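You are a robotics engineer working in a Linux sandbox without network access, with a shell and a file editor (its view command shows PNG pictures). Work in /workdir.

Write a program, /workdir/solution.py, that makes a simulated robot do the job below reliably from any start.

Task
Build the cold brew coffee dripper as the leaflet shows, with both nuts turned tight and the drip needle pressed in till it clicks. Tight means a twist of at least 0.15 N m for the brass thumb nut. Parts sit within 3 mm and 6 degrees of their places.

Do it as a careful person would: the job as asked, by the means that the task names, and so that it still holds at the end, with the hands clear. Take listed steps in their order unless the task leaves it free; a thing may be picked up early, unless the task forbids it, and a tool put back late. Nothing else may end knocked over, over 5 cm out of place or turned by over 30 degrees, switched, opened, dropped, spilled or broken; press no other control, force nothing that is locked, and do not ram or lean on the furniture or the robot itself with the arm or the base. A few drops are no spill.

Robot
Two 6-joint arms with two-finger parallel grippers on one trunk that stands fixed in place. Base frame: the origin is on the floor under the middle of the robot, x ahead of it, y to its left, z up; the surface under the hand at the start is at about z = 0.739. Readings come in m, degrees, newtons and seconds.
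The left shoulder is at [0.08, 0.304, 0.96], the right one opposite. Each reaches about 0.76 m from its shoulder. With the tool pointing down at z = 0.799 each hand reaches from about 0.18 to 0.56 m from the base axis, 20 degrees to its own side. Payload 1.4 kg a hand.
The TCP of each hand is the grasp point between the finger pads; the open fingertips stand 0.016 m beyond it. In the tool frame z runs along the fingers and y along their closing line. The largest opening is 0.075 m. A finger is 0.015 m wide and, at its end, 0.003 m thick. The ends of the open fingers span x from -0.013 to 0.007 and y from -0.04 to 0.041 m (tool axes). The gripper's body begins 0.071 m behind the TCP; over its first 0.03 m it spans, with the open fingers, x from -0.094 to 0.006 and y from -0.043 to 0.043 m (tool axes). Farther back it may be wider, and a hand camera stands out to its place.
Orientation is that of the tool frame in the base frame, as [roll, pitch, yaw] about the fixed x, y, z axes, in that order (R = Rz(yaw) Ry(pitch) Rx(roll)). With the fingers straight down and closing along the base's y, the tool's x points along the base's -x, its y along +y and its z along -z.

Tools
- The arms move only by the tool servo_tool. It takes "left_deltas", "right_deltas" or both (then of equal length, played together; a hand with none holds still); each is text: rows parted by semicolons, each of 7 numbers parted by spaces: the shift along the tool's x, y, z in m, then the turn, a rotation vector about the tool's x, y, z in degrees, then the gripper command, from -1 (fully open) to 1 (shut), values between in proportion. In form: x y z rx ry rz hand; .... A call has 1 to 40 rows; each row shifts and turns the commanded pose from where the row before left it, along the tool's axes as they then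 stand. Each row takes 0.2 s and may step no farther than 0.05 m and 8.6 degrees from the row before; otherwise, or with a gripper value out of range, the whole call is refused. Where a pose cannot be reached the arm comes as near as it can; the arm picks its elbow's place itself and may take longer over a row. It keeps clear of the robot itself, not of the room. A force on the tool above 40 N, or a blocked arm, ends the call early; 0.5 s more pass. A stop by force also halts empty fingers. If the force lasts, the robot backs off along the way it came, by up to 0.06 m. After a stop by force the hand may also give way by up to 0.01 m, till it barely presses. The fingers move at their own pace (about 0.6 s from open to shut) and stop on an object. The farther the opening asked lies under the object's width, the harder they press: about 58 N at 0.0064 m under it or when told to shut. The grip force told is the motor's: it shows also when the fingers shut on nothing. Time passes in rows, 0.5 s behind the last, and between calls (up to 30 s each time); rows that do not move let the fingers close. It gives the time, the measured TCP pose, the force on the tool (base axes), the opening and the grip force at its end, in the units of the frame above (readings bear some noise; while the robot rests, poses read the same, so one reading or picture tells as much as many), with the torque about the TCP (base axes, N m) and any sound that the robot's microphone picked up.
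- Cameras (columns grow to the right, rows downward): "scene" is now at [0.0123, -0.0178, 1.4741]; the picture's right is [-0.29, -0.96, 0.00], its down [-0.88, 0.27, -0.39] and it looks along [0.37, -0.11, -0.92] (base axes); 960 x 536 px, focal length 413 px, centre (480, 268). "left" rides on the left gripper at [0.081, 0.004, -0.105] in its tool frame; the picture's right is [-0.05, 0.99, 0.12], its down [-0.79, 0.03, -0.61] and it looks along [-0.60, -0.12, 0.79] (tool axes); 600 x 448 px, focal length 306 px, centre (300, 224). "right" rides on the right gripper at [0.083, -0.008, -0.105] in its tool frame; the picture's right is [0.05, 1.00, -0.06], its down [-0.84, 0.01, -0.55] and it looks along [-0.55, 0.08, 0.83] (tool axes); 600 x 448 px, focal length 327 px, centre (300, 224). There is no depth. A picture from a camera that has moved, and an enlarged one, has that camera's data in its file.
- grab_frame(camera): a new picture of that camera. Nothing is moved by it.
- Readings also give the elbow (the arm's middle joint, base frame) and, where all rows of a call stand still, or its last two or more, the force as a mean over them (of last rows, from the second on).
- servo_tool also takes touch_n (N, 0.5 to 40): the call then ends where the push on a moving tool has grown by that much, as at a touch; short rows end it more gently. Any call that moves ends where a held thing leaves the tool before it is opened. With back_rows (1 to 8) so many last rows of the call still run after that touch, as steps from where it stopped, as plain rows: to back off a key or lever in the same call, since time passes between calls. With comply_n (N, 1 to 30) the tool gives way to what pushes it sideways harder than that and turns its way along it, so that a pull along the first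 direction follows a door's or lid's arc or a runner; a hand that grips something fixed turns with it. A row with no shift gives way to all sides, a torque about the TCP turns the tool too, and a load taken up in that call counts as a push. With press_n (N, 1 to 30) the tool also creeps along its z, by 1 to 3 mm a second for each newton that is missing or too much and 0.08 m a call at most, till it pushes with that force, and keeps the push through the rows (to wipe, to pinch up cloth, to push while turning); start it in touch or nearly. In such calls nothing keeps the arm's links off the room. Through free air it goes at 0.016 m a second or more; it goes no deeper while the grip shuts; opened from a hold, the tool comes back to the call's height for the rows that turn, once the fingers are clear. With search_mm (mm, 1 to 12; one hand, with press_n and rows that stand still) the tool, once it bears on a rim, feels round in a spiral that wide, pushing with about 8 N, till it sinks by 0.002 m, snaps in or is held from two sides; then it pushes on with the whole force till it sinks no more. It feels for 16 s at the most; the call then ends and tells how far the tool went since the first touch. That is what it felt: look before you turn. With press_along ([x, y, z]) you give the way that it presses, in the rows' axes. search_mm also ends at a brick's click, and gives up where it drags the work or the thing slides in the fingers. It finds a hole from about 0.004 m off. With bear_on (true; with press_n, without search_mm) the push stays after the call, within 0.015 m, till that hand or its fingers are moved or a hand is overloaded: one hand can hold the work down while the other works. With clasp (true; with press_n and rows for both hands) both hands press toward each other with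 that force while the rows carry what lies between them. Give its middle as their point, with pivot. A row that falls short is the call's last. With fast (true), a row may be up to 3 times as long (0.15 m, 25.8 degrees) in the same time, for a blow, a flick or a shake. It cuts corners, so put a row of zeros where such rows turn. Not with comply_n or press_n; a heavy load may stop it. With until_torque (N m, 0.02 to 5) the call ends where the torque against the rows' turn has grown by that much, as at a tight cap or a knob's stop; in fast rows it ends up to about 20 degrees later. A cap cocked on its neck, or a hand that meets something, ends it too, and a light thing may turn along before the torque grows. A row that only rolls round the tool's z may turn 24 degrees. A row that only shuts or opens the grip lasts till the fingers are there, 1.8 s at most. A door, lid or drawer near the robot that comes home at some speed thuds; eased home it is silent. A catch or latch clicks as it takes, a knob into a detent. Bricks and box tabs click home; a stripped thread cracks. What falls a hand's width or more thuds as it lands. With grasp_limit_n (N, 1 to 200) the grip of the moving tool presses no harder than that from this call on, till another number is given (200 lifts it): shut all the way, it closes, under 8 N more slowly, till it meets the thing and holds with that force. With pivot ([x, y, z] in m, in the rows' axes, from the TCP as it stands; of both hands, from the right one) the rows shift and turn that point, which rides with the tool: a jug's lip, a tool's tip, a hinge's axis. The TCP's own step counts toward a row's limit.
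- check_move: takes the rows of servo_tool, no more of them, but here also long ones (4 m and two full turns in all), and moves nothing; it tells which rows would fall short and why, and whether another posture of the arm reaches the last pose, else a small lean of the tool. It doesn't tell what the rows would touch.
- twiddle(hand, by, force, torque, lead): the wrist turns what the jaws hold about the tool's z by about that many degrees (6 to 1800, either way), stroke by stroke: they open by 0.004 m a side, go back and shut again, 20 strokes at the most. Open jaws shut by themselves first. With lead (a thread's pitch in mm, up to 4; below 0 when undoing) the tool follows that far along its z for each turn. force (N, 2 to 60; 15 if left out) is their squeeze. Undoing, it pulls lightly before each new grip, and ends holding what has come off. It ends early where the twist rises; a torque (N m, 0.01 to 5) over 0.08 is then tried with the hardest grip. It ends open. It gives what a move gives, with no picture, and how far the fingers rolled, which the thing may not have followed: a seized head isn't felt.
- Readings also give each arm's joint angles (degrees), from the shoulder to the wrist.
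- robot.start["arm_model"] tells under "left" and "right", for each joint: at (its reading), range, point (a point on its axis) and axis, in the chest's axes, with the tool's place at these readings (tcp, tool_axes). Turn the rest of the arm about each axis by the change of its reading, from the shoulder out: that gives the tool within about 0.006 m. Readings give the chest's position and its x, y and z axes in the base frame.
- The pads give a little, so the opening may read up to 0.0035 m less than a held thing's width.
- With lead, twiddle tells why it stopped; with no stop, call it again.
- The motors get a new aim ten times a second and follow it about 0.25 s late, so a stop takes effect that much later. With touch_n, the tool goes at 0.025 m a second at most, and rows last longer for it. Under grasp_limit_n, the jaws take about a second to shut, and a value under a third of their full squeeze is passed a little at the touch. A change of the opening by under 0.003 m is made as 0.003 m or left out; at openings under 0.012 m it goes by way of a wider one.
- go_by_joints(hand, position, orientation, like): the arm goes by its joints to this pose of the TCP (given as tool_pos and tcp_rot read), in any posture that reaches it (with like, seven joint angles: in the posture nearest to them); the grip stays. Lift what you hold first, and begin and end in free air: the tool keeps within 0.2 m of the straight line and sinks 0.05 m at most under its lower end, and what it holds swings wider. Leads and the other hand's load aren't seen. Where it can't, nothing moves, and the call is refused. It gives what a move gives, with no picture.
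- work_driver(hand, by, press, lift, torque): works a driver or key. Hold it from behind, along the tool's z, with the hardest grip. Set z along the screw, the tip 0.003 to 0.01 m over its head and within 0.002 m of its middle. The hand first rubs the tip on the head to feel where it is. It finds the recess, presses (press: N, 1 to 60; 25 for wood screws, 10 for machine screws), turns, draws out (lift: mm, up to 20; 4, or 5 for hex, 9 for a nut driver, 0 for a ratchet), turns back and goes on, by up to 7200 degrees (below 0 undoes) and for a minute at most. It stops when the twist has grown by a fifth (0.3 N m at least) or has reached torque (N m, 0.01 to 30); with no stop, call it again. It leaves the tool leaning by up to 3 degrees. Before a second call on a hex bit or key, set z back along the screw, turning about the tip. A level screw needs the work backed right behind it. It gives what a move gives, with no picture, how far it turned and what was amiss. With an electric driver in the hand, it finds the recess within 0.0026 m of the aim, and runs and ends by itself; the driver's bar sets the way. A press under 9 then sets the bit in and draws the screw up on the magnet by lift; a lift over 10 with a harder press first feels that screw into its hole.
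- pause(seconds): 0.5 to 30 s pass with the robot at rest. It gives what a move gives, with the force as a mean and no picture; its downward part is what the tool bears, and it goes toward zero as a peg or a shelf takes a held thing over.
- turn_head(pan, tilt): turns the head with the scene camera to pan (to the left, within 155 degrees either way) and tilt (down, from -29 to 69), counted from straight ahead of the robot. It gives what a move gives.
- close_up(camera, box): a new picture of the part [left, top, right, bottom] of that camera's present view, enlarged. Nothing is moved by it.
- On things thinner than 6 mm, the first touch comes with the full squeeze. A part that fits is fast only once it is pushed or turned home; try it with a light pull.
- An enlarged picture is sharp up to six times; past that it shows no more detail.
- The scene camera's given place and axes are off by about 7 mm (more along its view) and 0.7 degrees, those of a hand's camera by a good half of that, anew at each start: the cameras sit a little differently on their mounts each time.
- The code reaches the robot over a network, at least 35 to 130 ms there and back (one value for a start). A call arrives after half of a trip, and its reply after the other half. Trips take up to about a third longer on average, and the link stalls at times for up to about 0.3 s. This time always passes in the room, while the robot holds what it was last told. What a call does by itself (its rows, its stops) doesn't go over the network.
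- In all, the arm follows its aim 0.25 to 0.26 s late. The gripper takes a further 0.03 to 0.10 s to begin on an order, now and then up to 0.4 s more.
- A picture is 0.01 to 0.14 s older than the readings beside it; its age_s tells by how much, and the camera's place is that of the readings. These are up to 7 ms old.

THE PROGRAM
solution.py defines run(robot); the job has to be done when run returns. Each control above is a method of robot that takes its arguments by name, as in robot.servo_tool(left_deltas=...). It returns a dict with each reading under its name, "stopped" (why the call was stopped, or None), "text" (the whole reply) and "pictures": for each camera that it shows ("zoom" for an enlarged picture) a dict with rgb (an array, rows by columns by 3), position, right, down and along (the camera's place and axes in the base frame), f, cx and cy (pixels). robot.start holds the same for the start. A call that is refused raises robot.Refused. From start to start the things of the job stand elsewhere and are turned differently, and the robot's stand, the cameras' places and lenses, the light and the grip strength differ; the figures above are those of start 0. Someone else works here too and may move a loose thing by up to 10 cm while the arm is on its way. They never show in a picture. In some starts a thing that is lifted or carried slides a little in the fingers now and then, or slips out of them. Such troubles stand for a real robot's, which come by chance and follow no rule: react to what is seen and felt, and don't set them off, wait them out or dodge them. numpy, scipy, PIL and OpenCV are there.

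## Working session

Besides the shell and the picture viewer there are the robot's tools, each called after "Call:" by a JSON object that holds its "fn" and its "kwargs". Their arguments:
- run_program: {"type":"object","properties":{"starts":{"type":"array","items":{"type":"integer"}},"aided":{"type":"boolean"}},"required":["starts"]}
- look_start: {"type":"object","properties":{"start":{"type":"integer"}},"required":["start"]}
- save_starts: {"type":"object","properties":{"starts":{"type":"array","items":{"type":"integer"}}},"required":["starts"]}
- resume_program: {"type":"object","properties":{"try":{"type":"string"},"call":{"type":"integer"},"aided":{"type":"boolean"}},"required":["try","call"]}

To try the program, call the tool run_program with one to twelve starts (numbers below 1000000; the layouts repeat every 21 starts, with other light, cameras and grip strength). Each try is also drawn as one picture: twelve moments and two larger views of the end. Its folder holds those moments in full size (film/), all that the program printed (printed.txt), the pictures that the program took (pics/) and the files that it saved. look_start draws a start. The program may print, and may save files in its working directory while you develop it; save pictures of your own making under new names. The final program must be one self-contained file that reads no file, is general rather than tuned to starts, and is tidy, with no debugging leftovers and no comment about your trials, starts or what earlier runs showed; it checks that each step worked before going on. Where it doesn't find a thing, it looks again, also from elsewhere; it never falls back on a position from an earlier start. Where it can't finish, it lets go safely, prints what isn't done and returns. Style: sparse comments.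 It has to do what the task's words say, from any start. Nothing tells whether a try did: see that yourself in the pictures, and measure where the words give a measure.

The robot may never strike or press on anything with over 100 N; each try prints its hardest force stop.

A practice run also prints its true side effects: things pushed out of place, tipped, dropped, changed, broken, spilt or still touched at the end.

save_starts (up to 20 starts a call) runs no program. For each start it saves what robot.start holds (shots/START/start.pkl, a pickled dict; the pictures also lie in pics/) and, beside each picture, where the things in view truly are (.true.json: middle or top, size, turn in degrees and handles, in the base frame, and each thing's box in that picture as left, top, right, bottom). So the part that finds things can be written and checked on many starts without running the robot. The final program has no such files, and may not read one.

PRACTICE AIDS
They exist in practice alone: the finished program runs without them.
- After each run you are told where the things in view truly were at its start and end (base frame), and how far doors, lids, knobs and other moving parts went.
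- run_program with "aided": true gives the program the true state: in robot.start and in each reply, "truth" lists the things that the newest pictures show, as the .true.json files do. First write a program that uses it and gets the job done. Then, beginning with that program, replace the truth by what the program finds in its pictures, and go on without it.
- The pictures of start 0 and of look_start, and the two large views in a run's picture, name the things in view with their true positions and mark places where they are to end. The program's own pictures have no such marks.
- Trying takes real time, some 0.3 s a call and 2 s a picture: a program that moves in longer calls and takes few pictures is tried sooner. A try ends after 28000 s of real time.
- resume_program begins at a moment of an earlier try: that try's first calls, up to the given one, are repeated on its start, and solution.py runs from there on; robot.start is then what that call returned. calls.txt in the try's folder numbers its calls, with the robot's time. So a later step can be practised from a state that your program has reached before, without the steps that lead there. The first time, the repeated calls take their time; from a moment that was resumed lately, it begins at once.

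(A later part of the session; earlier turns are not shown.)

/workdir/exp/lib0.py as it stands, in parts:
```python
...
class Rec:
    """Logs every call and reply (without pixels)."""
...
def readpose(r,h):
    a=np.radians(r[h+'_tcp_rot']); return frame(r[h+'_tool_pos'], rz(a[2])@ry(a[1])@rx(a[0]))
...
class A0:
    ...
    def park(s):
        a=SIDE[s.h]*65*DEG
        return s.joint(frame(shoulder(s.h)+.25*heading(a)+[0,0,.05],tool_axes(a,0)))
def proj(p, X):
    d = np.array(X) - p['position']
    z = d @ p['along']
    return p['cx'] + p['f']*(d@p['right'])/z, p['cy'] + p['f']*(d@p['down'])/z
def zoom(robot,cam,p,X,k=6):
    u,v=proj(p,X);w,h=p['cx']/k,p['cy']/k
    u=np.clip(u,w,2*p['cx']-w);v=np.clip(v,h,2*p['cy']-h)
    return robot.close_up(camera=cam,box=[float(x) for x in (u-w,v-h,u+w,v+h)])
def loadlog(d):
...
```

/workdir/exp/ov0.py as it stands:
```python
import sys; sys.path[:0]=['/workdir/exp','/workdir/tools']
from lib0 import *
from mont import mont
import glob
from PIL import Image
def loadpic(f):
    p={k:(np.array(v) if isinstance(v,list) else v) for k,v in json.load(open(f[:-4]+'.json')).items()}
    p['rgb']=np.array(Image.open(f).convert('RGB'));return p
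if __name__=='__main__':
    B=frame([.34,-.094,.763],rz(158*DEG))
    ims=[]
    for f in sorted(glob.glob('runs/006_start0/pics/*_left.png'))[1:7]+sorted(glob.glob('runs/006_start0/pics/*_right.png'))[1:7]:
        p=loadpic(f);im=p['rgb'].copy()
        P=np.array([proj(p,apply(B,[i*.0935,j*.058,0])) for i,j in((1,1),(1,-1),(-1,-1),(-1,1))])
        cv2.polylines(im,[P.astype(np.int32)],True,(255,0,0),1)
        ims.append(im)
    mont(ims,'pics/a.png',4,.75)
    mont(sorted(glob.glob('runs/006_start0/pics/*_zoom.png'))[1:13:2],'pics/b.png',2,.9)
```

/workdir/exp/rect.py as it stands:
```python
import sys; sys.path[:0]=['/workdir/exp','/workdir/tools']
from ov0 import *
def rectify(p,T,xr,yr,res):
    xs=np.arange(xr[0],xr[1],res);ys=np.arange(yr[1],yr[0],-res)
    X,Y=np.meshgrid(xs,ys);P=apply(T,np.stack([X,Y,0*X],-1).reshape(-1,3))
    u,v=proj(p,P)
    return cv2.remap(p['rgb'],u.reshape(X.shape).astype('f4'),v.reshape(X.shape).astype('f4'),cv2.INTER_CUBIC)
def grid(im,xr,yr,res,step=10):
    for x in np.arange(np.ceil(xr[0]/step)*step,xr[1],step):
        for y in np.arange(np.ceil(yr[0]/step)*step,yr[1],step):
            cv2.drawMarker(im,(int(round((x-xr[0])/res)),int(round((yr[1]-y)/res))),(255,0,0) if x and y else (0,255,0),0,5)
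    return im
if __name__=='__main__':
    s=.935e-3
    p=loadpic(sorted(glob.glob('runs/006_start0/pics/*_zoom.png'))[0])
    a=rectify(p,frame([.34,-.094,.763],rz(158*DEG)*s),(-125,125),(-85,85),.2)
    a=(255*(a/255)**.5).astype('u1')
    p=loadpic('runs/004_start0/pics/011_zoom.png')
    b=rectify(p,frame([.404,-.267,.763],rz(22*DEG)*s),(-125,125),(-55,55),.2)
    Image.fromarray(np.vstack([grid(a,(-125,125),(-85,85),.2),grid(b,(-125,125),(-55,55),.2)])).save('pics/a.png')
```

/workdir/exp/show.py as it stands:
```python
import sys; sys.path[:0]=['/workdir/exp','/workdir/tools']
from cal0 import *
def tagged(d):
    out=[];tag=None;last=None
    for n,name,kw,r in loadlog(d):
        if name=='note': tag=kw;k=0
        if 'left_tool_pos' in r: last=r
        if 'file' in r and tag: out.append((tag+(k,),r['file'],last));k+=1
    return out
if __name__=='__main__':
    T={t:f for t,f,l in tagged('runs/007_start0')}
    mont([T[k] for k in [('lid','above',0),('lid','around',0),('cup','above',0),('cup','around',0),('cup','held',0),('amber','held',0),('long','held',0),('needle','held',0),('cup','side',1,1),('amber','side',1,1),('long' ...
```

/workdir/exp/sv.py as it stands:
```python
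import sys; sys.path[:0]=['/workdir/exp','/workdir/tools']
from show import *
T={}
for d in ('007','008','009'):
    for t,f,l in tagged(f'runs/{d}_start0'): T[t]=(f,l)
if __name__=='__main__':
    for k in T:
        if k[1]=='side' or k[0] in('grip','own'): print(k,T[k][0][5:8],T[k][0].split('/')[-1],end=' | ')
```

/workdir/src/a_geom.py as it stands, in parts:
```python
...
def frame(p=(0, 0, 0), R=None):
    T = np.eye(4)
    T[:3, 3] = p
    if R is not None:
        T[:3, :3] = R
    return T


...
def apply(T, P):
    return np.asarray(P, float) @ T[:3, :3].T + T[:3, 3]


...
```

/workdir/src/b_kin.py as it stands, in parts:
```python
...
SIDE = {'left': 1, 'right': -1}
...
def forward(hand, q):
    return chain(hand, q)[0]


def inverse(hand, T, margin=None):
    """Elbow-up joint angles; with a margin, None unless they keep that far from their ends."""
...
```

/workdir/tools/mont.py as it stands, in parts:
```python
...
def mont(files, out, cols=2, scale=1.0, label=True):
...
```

View /workdir/pics/a.png

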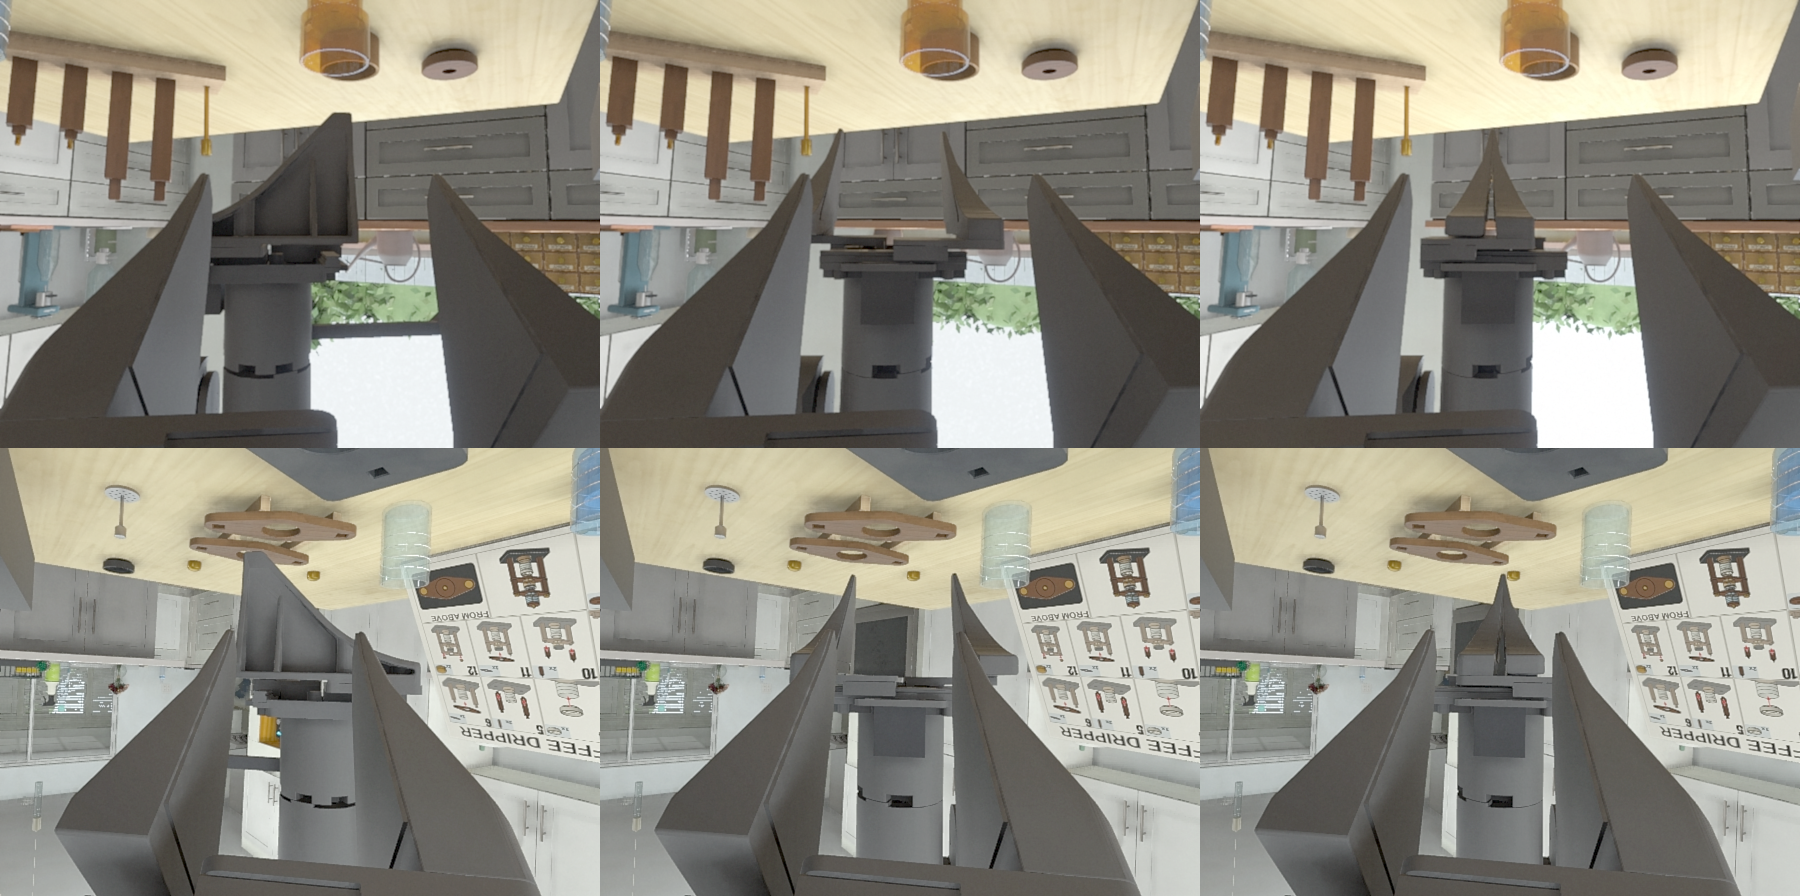

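View /workdir/pics/b.png

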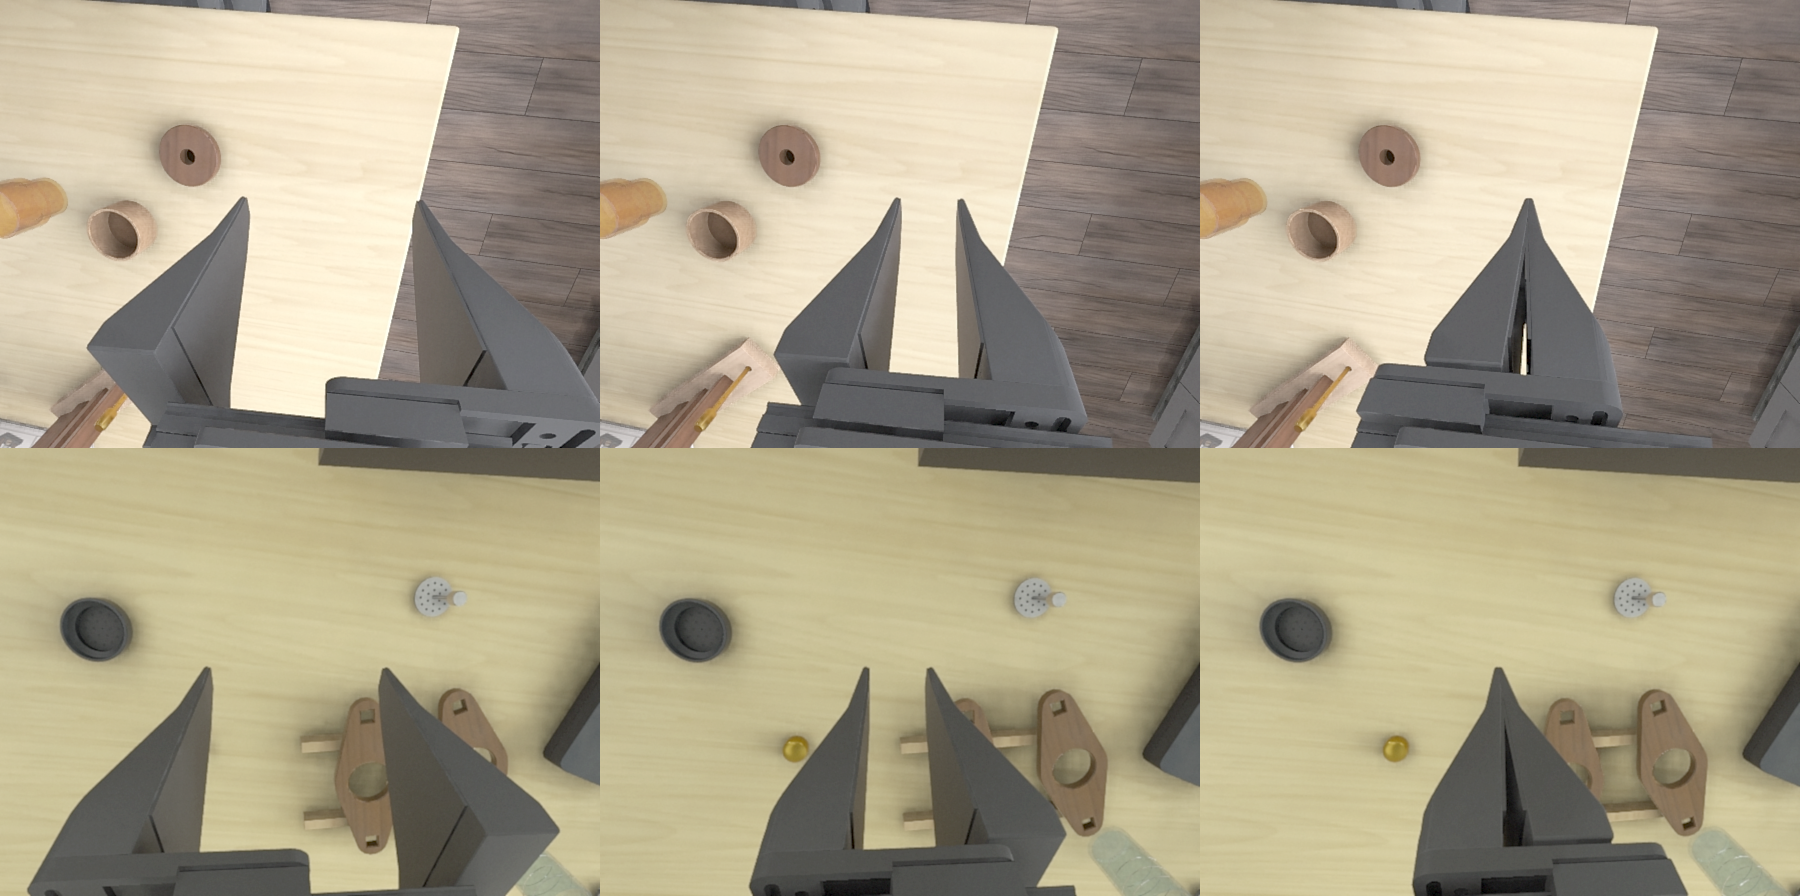

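```bash
cd /workdir && cat > exp/t.py <<'E'
from sv import *
from rect import rectify,grid
OFF={'left':np.radians([2.31,1.05,.26,2.23,-3.05,-1.43]),'right':np.radians([.02,-1.08,2.17,-2.96,.64,3.43])}
def tr(h,T): return forward(h,inverse(h,T)+OFF[h])
ims=[]
for h,k in (('right',0),('left',0),('right',2),('right',1)):
    f,l=T[('grip',h,k,0)];o='left' if h=='right' else 'right';p=loadpic(f)
    Po=readpose(l,o);W=Po@inv(tr(o,Po))@tr(h,readpose(l,h))
    print(l[h+'_finger_gap'],apply(inv(W),p['position']))
    if k==0: A=W@frame(R=np.array([[1,0,0],[0,0,1],[0,1,0]])*1e-3);xr=(-115,105)
    else: A=W@frame([-.005,0,0],R=np.array([[0,0,1],[1,0,0],[0,1,0]])*1e-3);xr=(-110,110)
    a=rectify(p,A,xr,(-170,30),.25);ims.append(grid((255*(a/255)**.6).astype('u1'),xr,(-170,30),.25))
mont(ims,'pics/a.png',2)
E
python exp/t.py
```

```text
0.075 [-0.04  0.29 -0.06]
0.075 [-0.04 -0.29 -0.05]
0.0 [-0.32 -0.   -0.06]
0.075 [-0.32 -0.   -0.06]
```

View /workdir/pics/a.png

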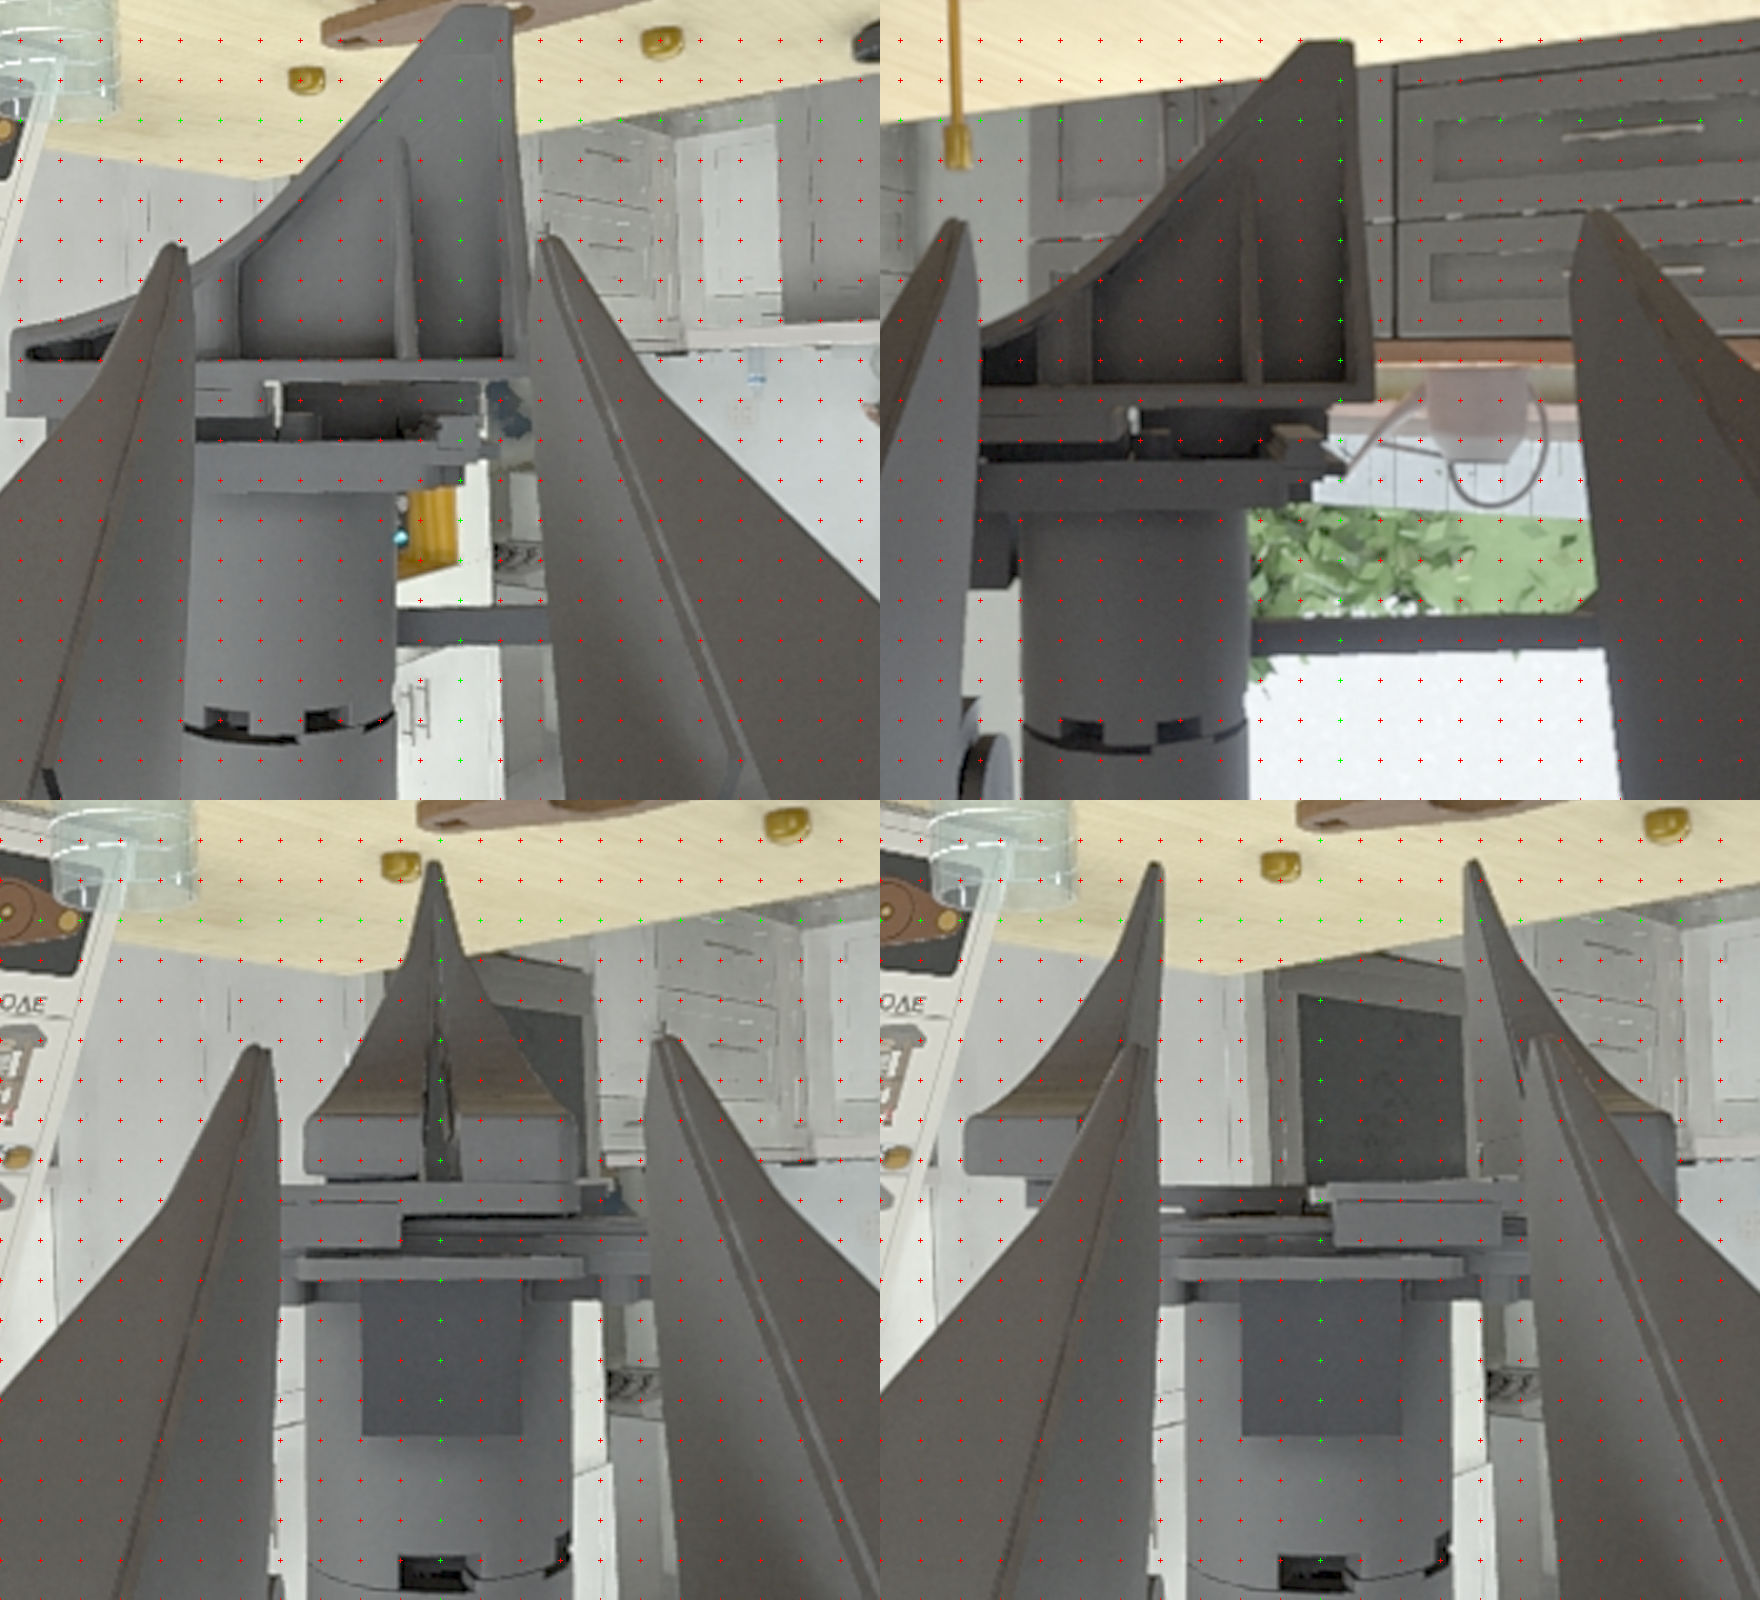

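```bash
cd /workdir && cat > exp/t.py <<'E'
from sv import *
def g(f,gam=.6):
    im=np.array(Image.open(f).convert('RGB'));return (255*(im/255)**gam).astype('u1').copy()
mont([g(f'runs/004_start0/pics/{k:03d}_zoom.png',.8) for k in range(9,17)],'pics/a.png',2,.95)
E
python exp/t.py
```

```text
(no output)
```

View /workdir/pics/a.png

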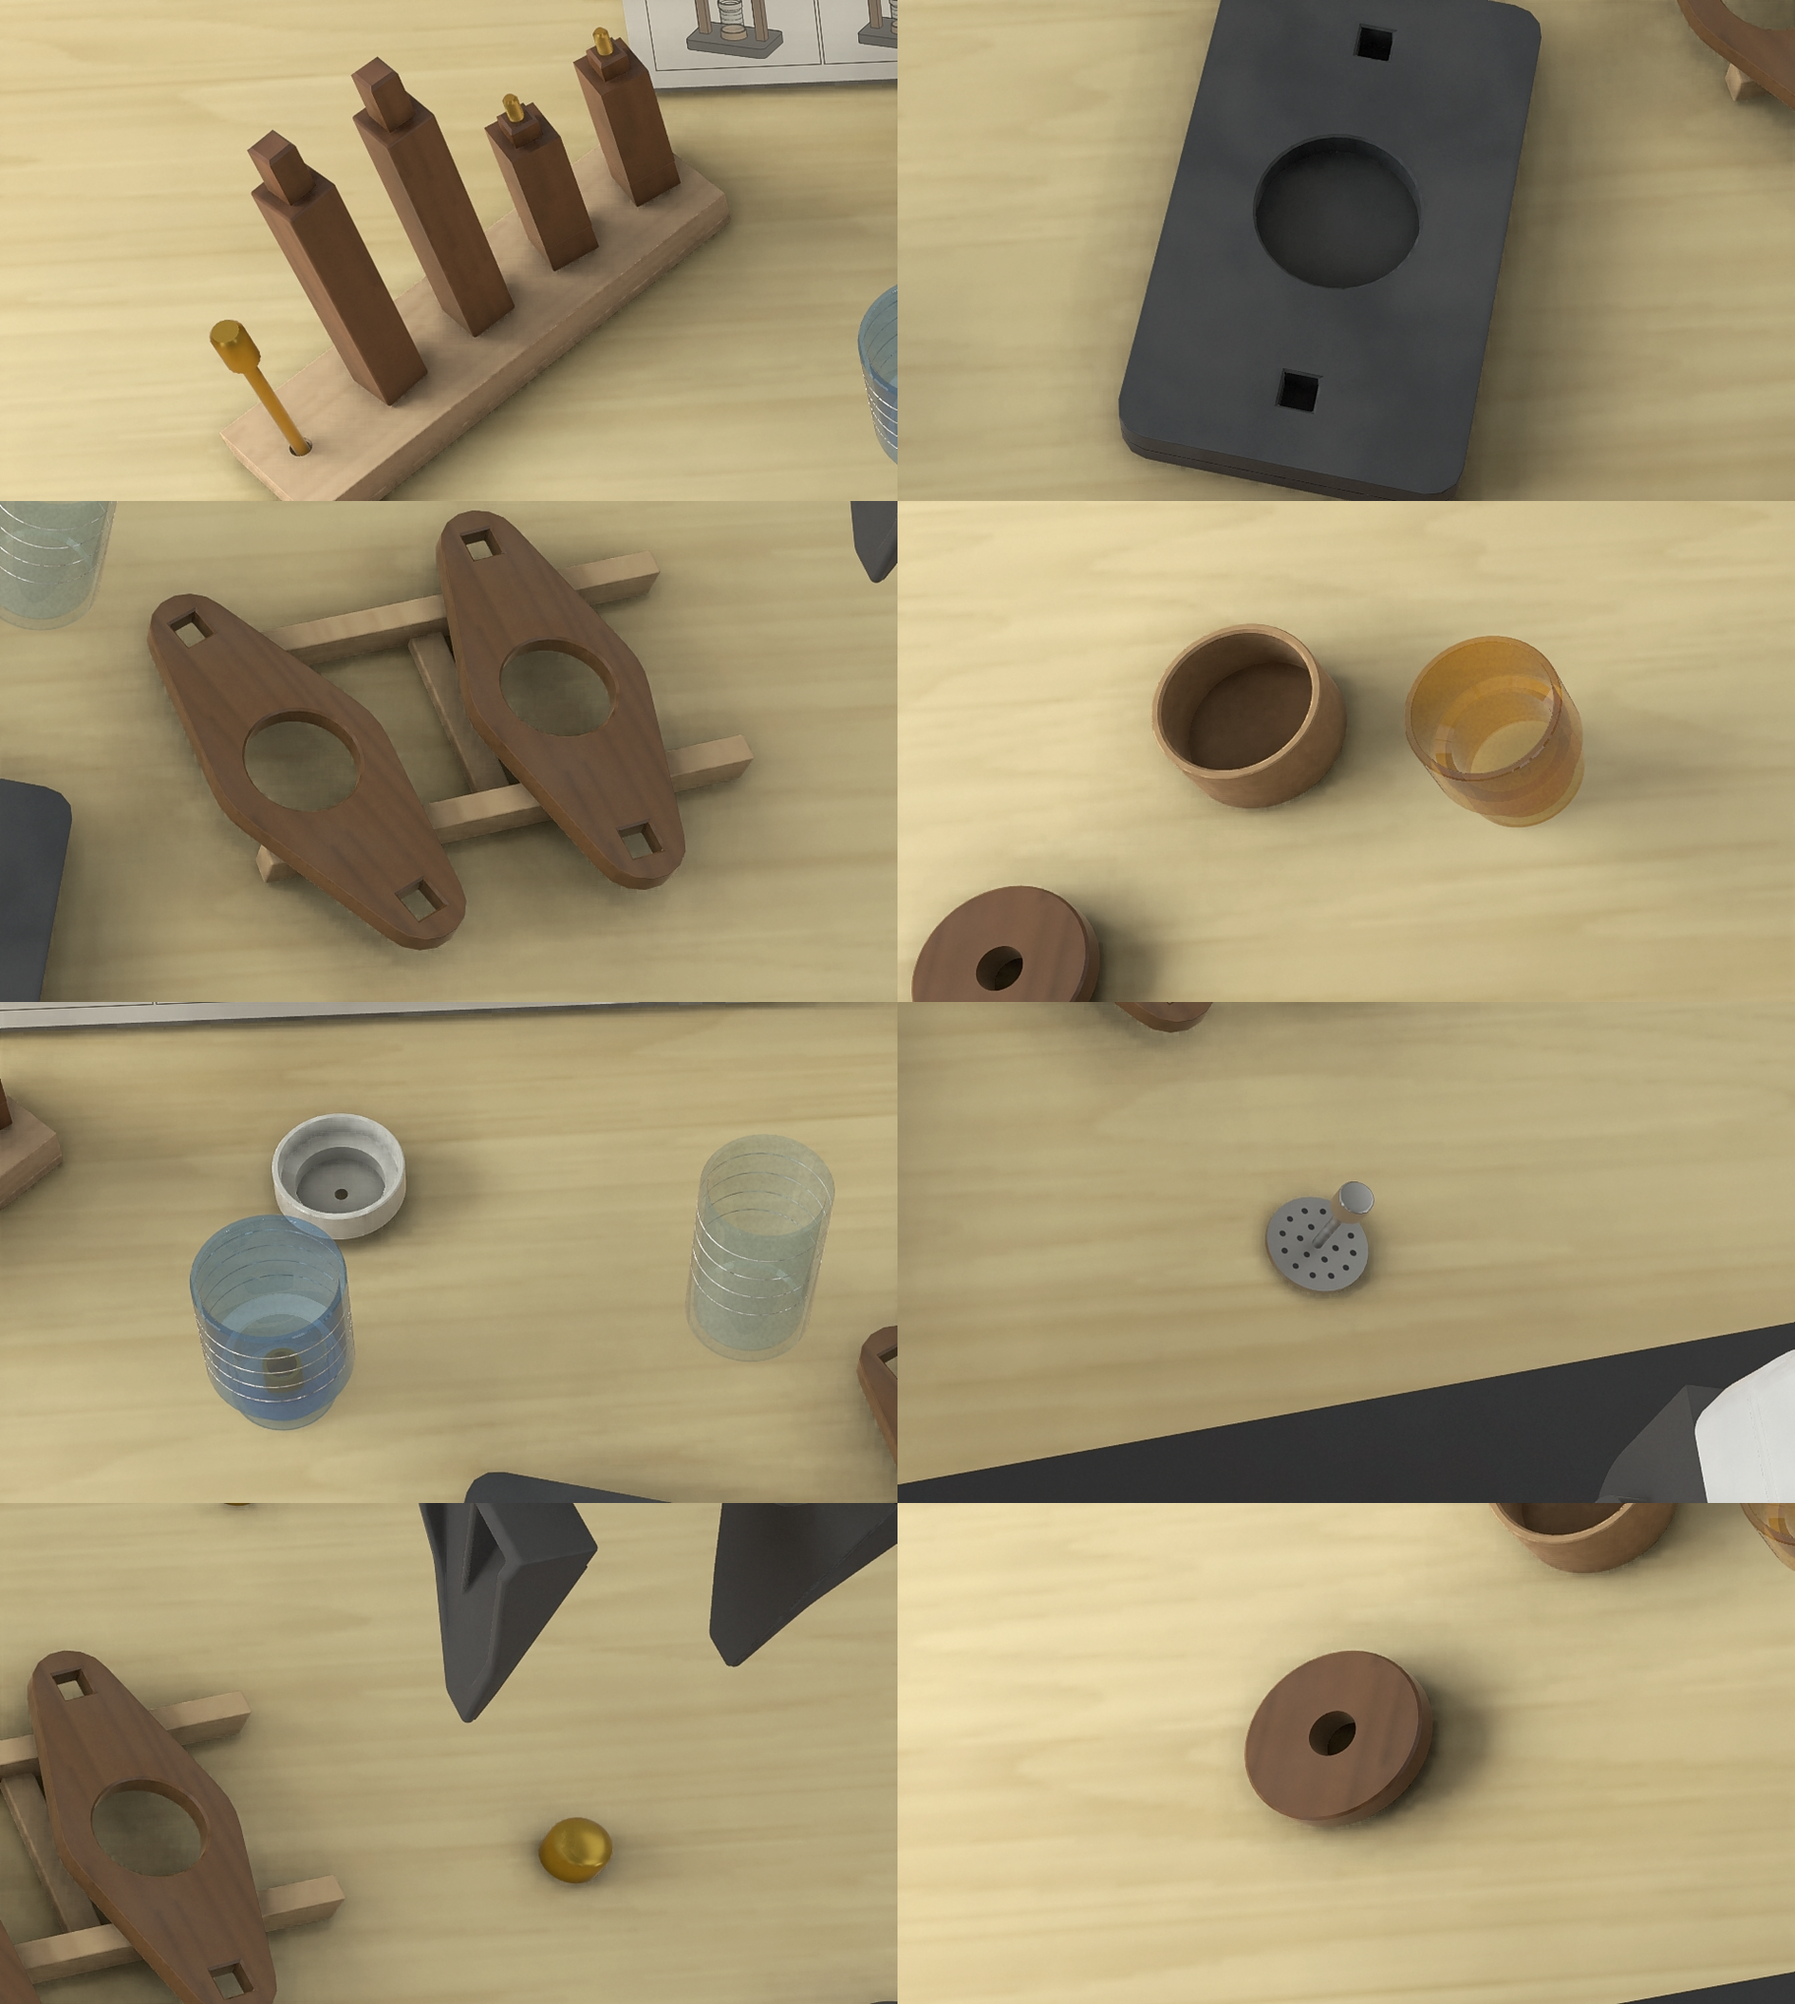

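```bash
cd /workdir && python - <<'E'
import pickle,json,glob
L=pickle.load(open('tools/layouts.pkl','rb'))
names={}
for k in L if isinstance(L,dict) else range(len(L)):
    for t in L[k]: names.setdefault(t['name'],[]).append((k,t))
for n,v in names.items(): print(n,len(v),v[0] if any(w in n for w in('rack','rest','leaf')) else '')
print(open('runs/004_start0/pics/009_zoom.json').read()[:600]);print(open('runs/004_start0/pics/008_scene.json').read()[:600])
E
cat > solution.py <<'E'
import sys; sys.path.insert(0,'/workdir/exp')
from lib0 import *
def run(robot):
    robot=Rec(robot)
    arms={h:A0(robot,h) for h in SIDE}
    for a in arms.values(): a.park()
    robot.turn_head(pan=0,tilt=60)
    robot.pause(seconds=.5)
    p=robot.grab_frame(camera='scene')['pictures']['scene']
    v1=proj(p,[.17,0,.74])[1]
    for j in range(2):
        for i in range(3):
            u=480+(i-1)*300;v=v1-89-j*165
            v=max(v,90)
            robot.close_up(camera='scene',box=[u-160.,float(v-89.33),u+160.,float(v+89.33)])
    robot.turn_head(pan=0,tilt=40)
    robot.pause(seconds=.5)
    zoom(robot,'scene',robot.grab_frame(camera='scene')['pictures']['scene'],[.75,0,.9],2.5)
E
```

```text
dripper base 21 
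long post 42 
short post 42 
dripper shelf 42 
cork cup 21 
coffee beaker 21 
beaker funnel 21 
amber grounds glass 21 
steel filter 21 
shower dish 21 
blue water flask 21 
flask lid 21 
brass thumb nut 24 
drip needle 1 
{"position": [0.021, -0.0117, 1.48], "right": [-0.1729, -0.9849, 0.0], "down": [-0.8701, 0.1527, -0.4686], "along": [0.4615, -0.081, -0.8834], "f": 2458.6, "cx": 1262.6, "cy": 721.2, "age_s": 0.044}
{"position": [0.021, -0.0117, 1.48], "right": [-0.1729, -0.9849, 0.0], "down": [-0.8701, 0.1527, -0.4686], "along": [0.4615, -0.081, -0.8834], "f": 412.8, "cx": 480.0, "cy": 268.0, "age_s": 0.025}
```

Call:
{"fn": "run_program", "kwargs": {"starts": [105,106], "aided": true}}

```text
start 105: the program ran to its end; ended at 12 s after 15 calls; force stops 0; side effects: none; picture: runs/010_start105/film.png
truly, at the start (base frame, m): dripper base middle [0.34, -0.094, 0.751], turned 158.0 degrees; long post middle [0.594, 0.16, 0.817], turned 37.0 degrees; short post middle [0.621, 0.126, 0.799], turned -153.0 degrees; long post middle [0.568, 0.194, 0.817], turned 132.0 degrees; short post middle [0.647, 0.091, 0.799], turned -153.0 degrees; dripper shelf middle [0.404, -0.267, 0.759], turned 22.0 degrees; dripper shelf middle [0.417, -0.369, 0.759], turned 7.0 degrees; cork cup middle [0.363, 0.232, 0.754], turned 92.0 degrees; coffee beaker middle [0.513, -0.195, 0.778], turned -154.0 degrees; beaker funnel middle [0.596, -0.047, 0.749], turned 152.0 degrees; amber grounds glass middle [0.333, 0.144, 0.768], turned -126.0 degrees; steel filter middle [0.245, -0.319, 0.762], turned -57.0 degrees; shower dish middle [0.278, -0.606, 0.747], turned -30.0 degrees; blue water flask middle [0.511, -0.013, 0.775], turned -23.0 degrees;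 flask lid middle [0.289, 0.312, 0.746], turned 169.0 degrees; brass thumb nut middle [0.389, -0.533, 0.746], turned 91.0 degrees
truly, at the end (base frame, m): dripper base middle [0.34, -0.094, 0.751], turned 158.0 degrees; long post middle [0.594, 0.16, 0.817], turned 37.0 degrees; short post middle [0.621, 0.126, 0.799], turned -153.0 degrees; long post middle [0.568, 0.194, 0.817], turned 132.0 degrees; short post middle [0.647, 0.091, 0.799], turned -153.0 degrees; dripper shelf middle [0.404, -0.267, 0.759], turned 22.0 degrees; dripper shelf middle [0.417, -0.369, 0.759], turned 7.0 degrees; cork cup middle [0.363, 0.232, 0.754], turned 92.0 degrees; coffee beaker middle [0.513, -0.195, 0.778], turned -154.0 degrees; beaker funnel middle [0.596, -0.047, 0.749], turned 152.0 degrees; amber grounds glass middle [0.333, 0.144, 0.768], turned -126.0 degrees; shower dish middle [0.278, -0.606, 0.747], turned -30.0 degrees; blue water flask middle [0.511, -0.013, 0.775], turned -23.0 degrees; flask lid middle [0.289, 0.312, 0.746], turned 169.0 degrees; brass thumb nut middle [0.389, -0.533, 0.746], turned 91.0 degrees; brass thumb nut middle [0.585, -0.47, 0.746], turned -154.0 degrees

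start 106: the program ran to its end; ended at 11 s after 15 calls; force stops 0; side effects: none; picture: runs/010_start106/film.png
truly, at the start (base frame, m): dripper base middle [0.463, 0.078, 0.753], turned 164.0 degrees; long post middle [0.596, 0.345, 0.829], turned -78.0 degrees; short post middle [0.612, 0.298, 0.808], turned 109.0 degrees; long post middle [0.581, 0.392, 0.829], turned 108.0 degrees; short post middle [0.628, 0.251, 0.808], turned 115.0 degrees; dripper shelf middle [0.505, -0.082, 0.76], turned -150.0 degrees; dripper shelf middle [0.519, -0.203, 0.76], turned 10.0 degrees; cork cup middle [0.269, 0.161, 0.756], turned -71.0 degrees; coffee beaker middle [0.305, 0.465, 0.785], turned -115.0 degrees; beaker funnel middle [0.712, 0.317, 0.751], turned 13.0 degrees; amber grounds glass middle [0.495, -0.337, 0.773], turned -175.0 degrees; steel filter middle [0.454, 0.473, 0.766], turned 118.0 degrees; shower dish middle [0.468, 0.352, 0.748], turned 116.0 degrees; blue water flask middle [0.687, 0.524, 0.78], turned 147.0 degrees; flask lid middle [0.367, -0.221, 0.747], turned 78.0 degrees; brass thumb nut middle [0.668, -0.08, 0.747], turned -7.0 degrees
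truly, at the end (base frame, m): dripper base middle [0.463, 0.078, 0.753], turned 164.0 degrees; long post middle [0.596, 0.345, 0.829], turned -78.0 degrees; short post middle [0.612, 0.298, 0.808], turned 109.0 degrees; long post middle [0.581, 0.392, 0.829], turned 108.0 degrees; short post middle [0.628, 0.251, 0.808], turned 115.0 degrees; dripper shelf middle [0.505, -0.082, 0.76], turned -150.0 degrees; dripper shelf middle [0.519, -0.203, 0.76], turned 10.0 degrees; cork cup middle [0.269, 0.161, 0.756], turned -71.0 degrees; coffee beaker middle [0.305, 0.465, 0.785], turned -115.0 degrees; beaker funnel middle [0.712, 0.317, 0.751], turned 13.0 degrees; amber grounds glass middle [0.495, -0.337, 0.773], turned -175.0 degrees; steel filter middle [0.454, 0.473, 0.766], turned 118.0 degrees; shower dish middle [0.468, 0.352, 0.748], turned 116.0 degrees; blue water flask middle [0.687, 0.524, 0.78], turned 147.0 degrees; flask lid middle [0.367, -0.221, 0.747], turned 78.0 degrees; brass thumb nut middle [0.668, -0.08, 0.747], turned -7.0 degrees
```

```bash
cd /workdir && cat > exp/t.py <<'E'
from sv import *
fs=sorted(glob.glob('runs/010_start106/pics/*.png'))
print([f.split('/')[-1] for f in fs])
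z=[f for f in fs if 'zoom' in f];s=[f for f in fs if 'scene' in f]
mont(z[3:6]+z[:3]+[s[-2] if len(s)<5 else s[2],z[6],sorted(glob.glob('runs/010_start105/pics/*zoom.png'))[6]],'pics/a.png',3,.65)
for st in (105,106):
  seen={}
  for n,name,kw,r in loadlog(f'runs/010_start{st}'):
    for t in r.get('truth',[]): seen[(t['name'],tuple(t['centre']))]=t
  print(len(seen))
  for k,t in seen.items():
    if any(w in k[0] for w in('rack','rest','leaf','needle','table','base')): print(t)
E
python exp/t.py
```

```text
['000_left.png', '000_right.png', '000_scene.png', '006_scene.png', '007_zoom.png', '008_zoom.png', '009_zoom.png', '010_zoom.png', '011_zoom.png', '012_zoom.png', '015_scene.png', '016_zoom.png']
16
{'name': 'dripper base', 'centre': [0.34, -0.094, 0.751], 'size': [0.187, 0.116, 0.024], 'yaw': 158.0, 'tilt': 0, 'foot_top_z': [0.739, 0.763]}
16
{'name': 'dripper base', 'centre': [0.463, 0.078, 0.753], 'size': [0.216, 0.134, 0.028], 'yaw': 164.0, 'tilt': 0, 'foot_top_z': [0.739, 0.767]}
```

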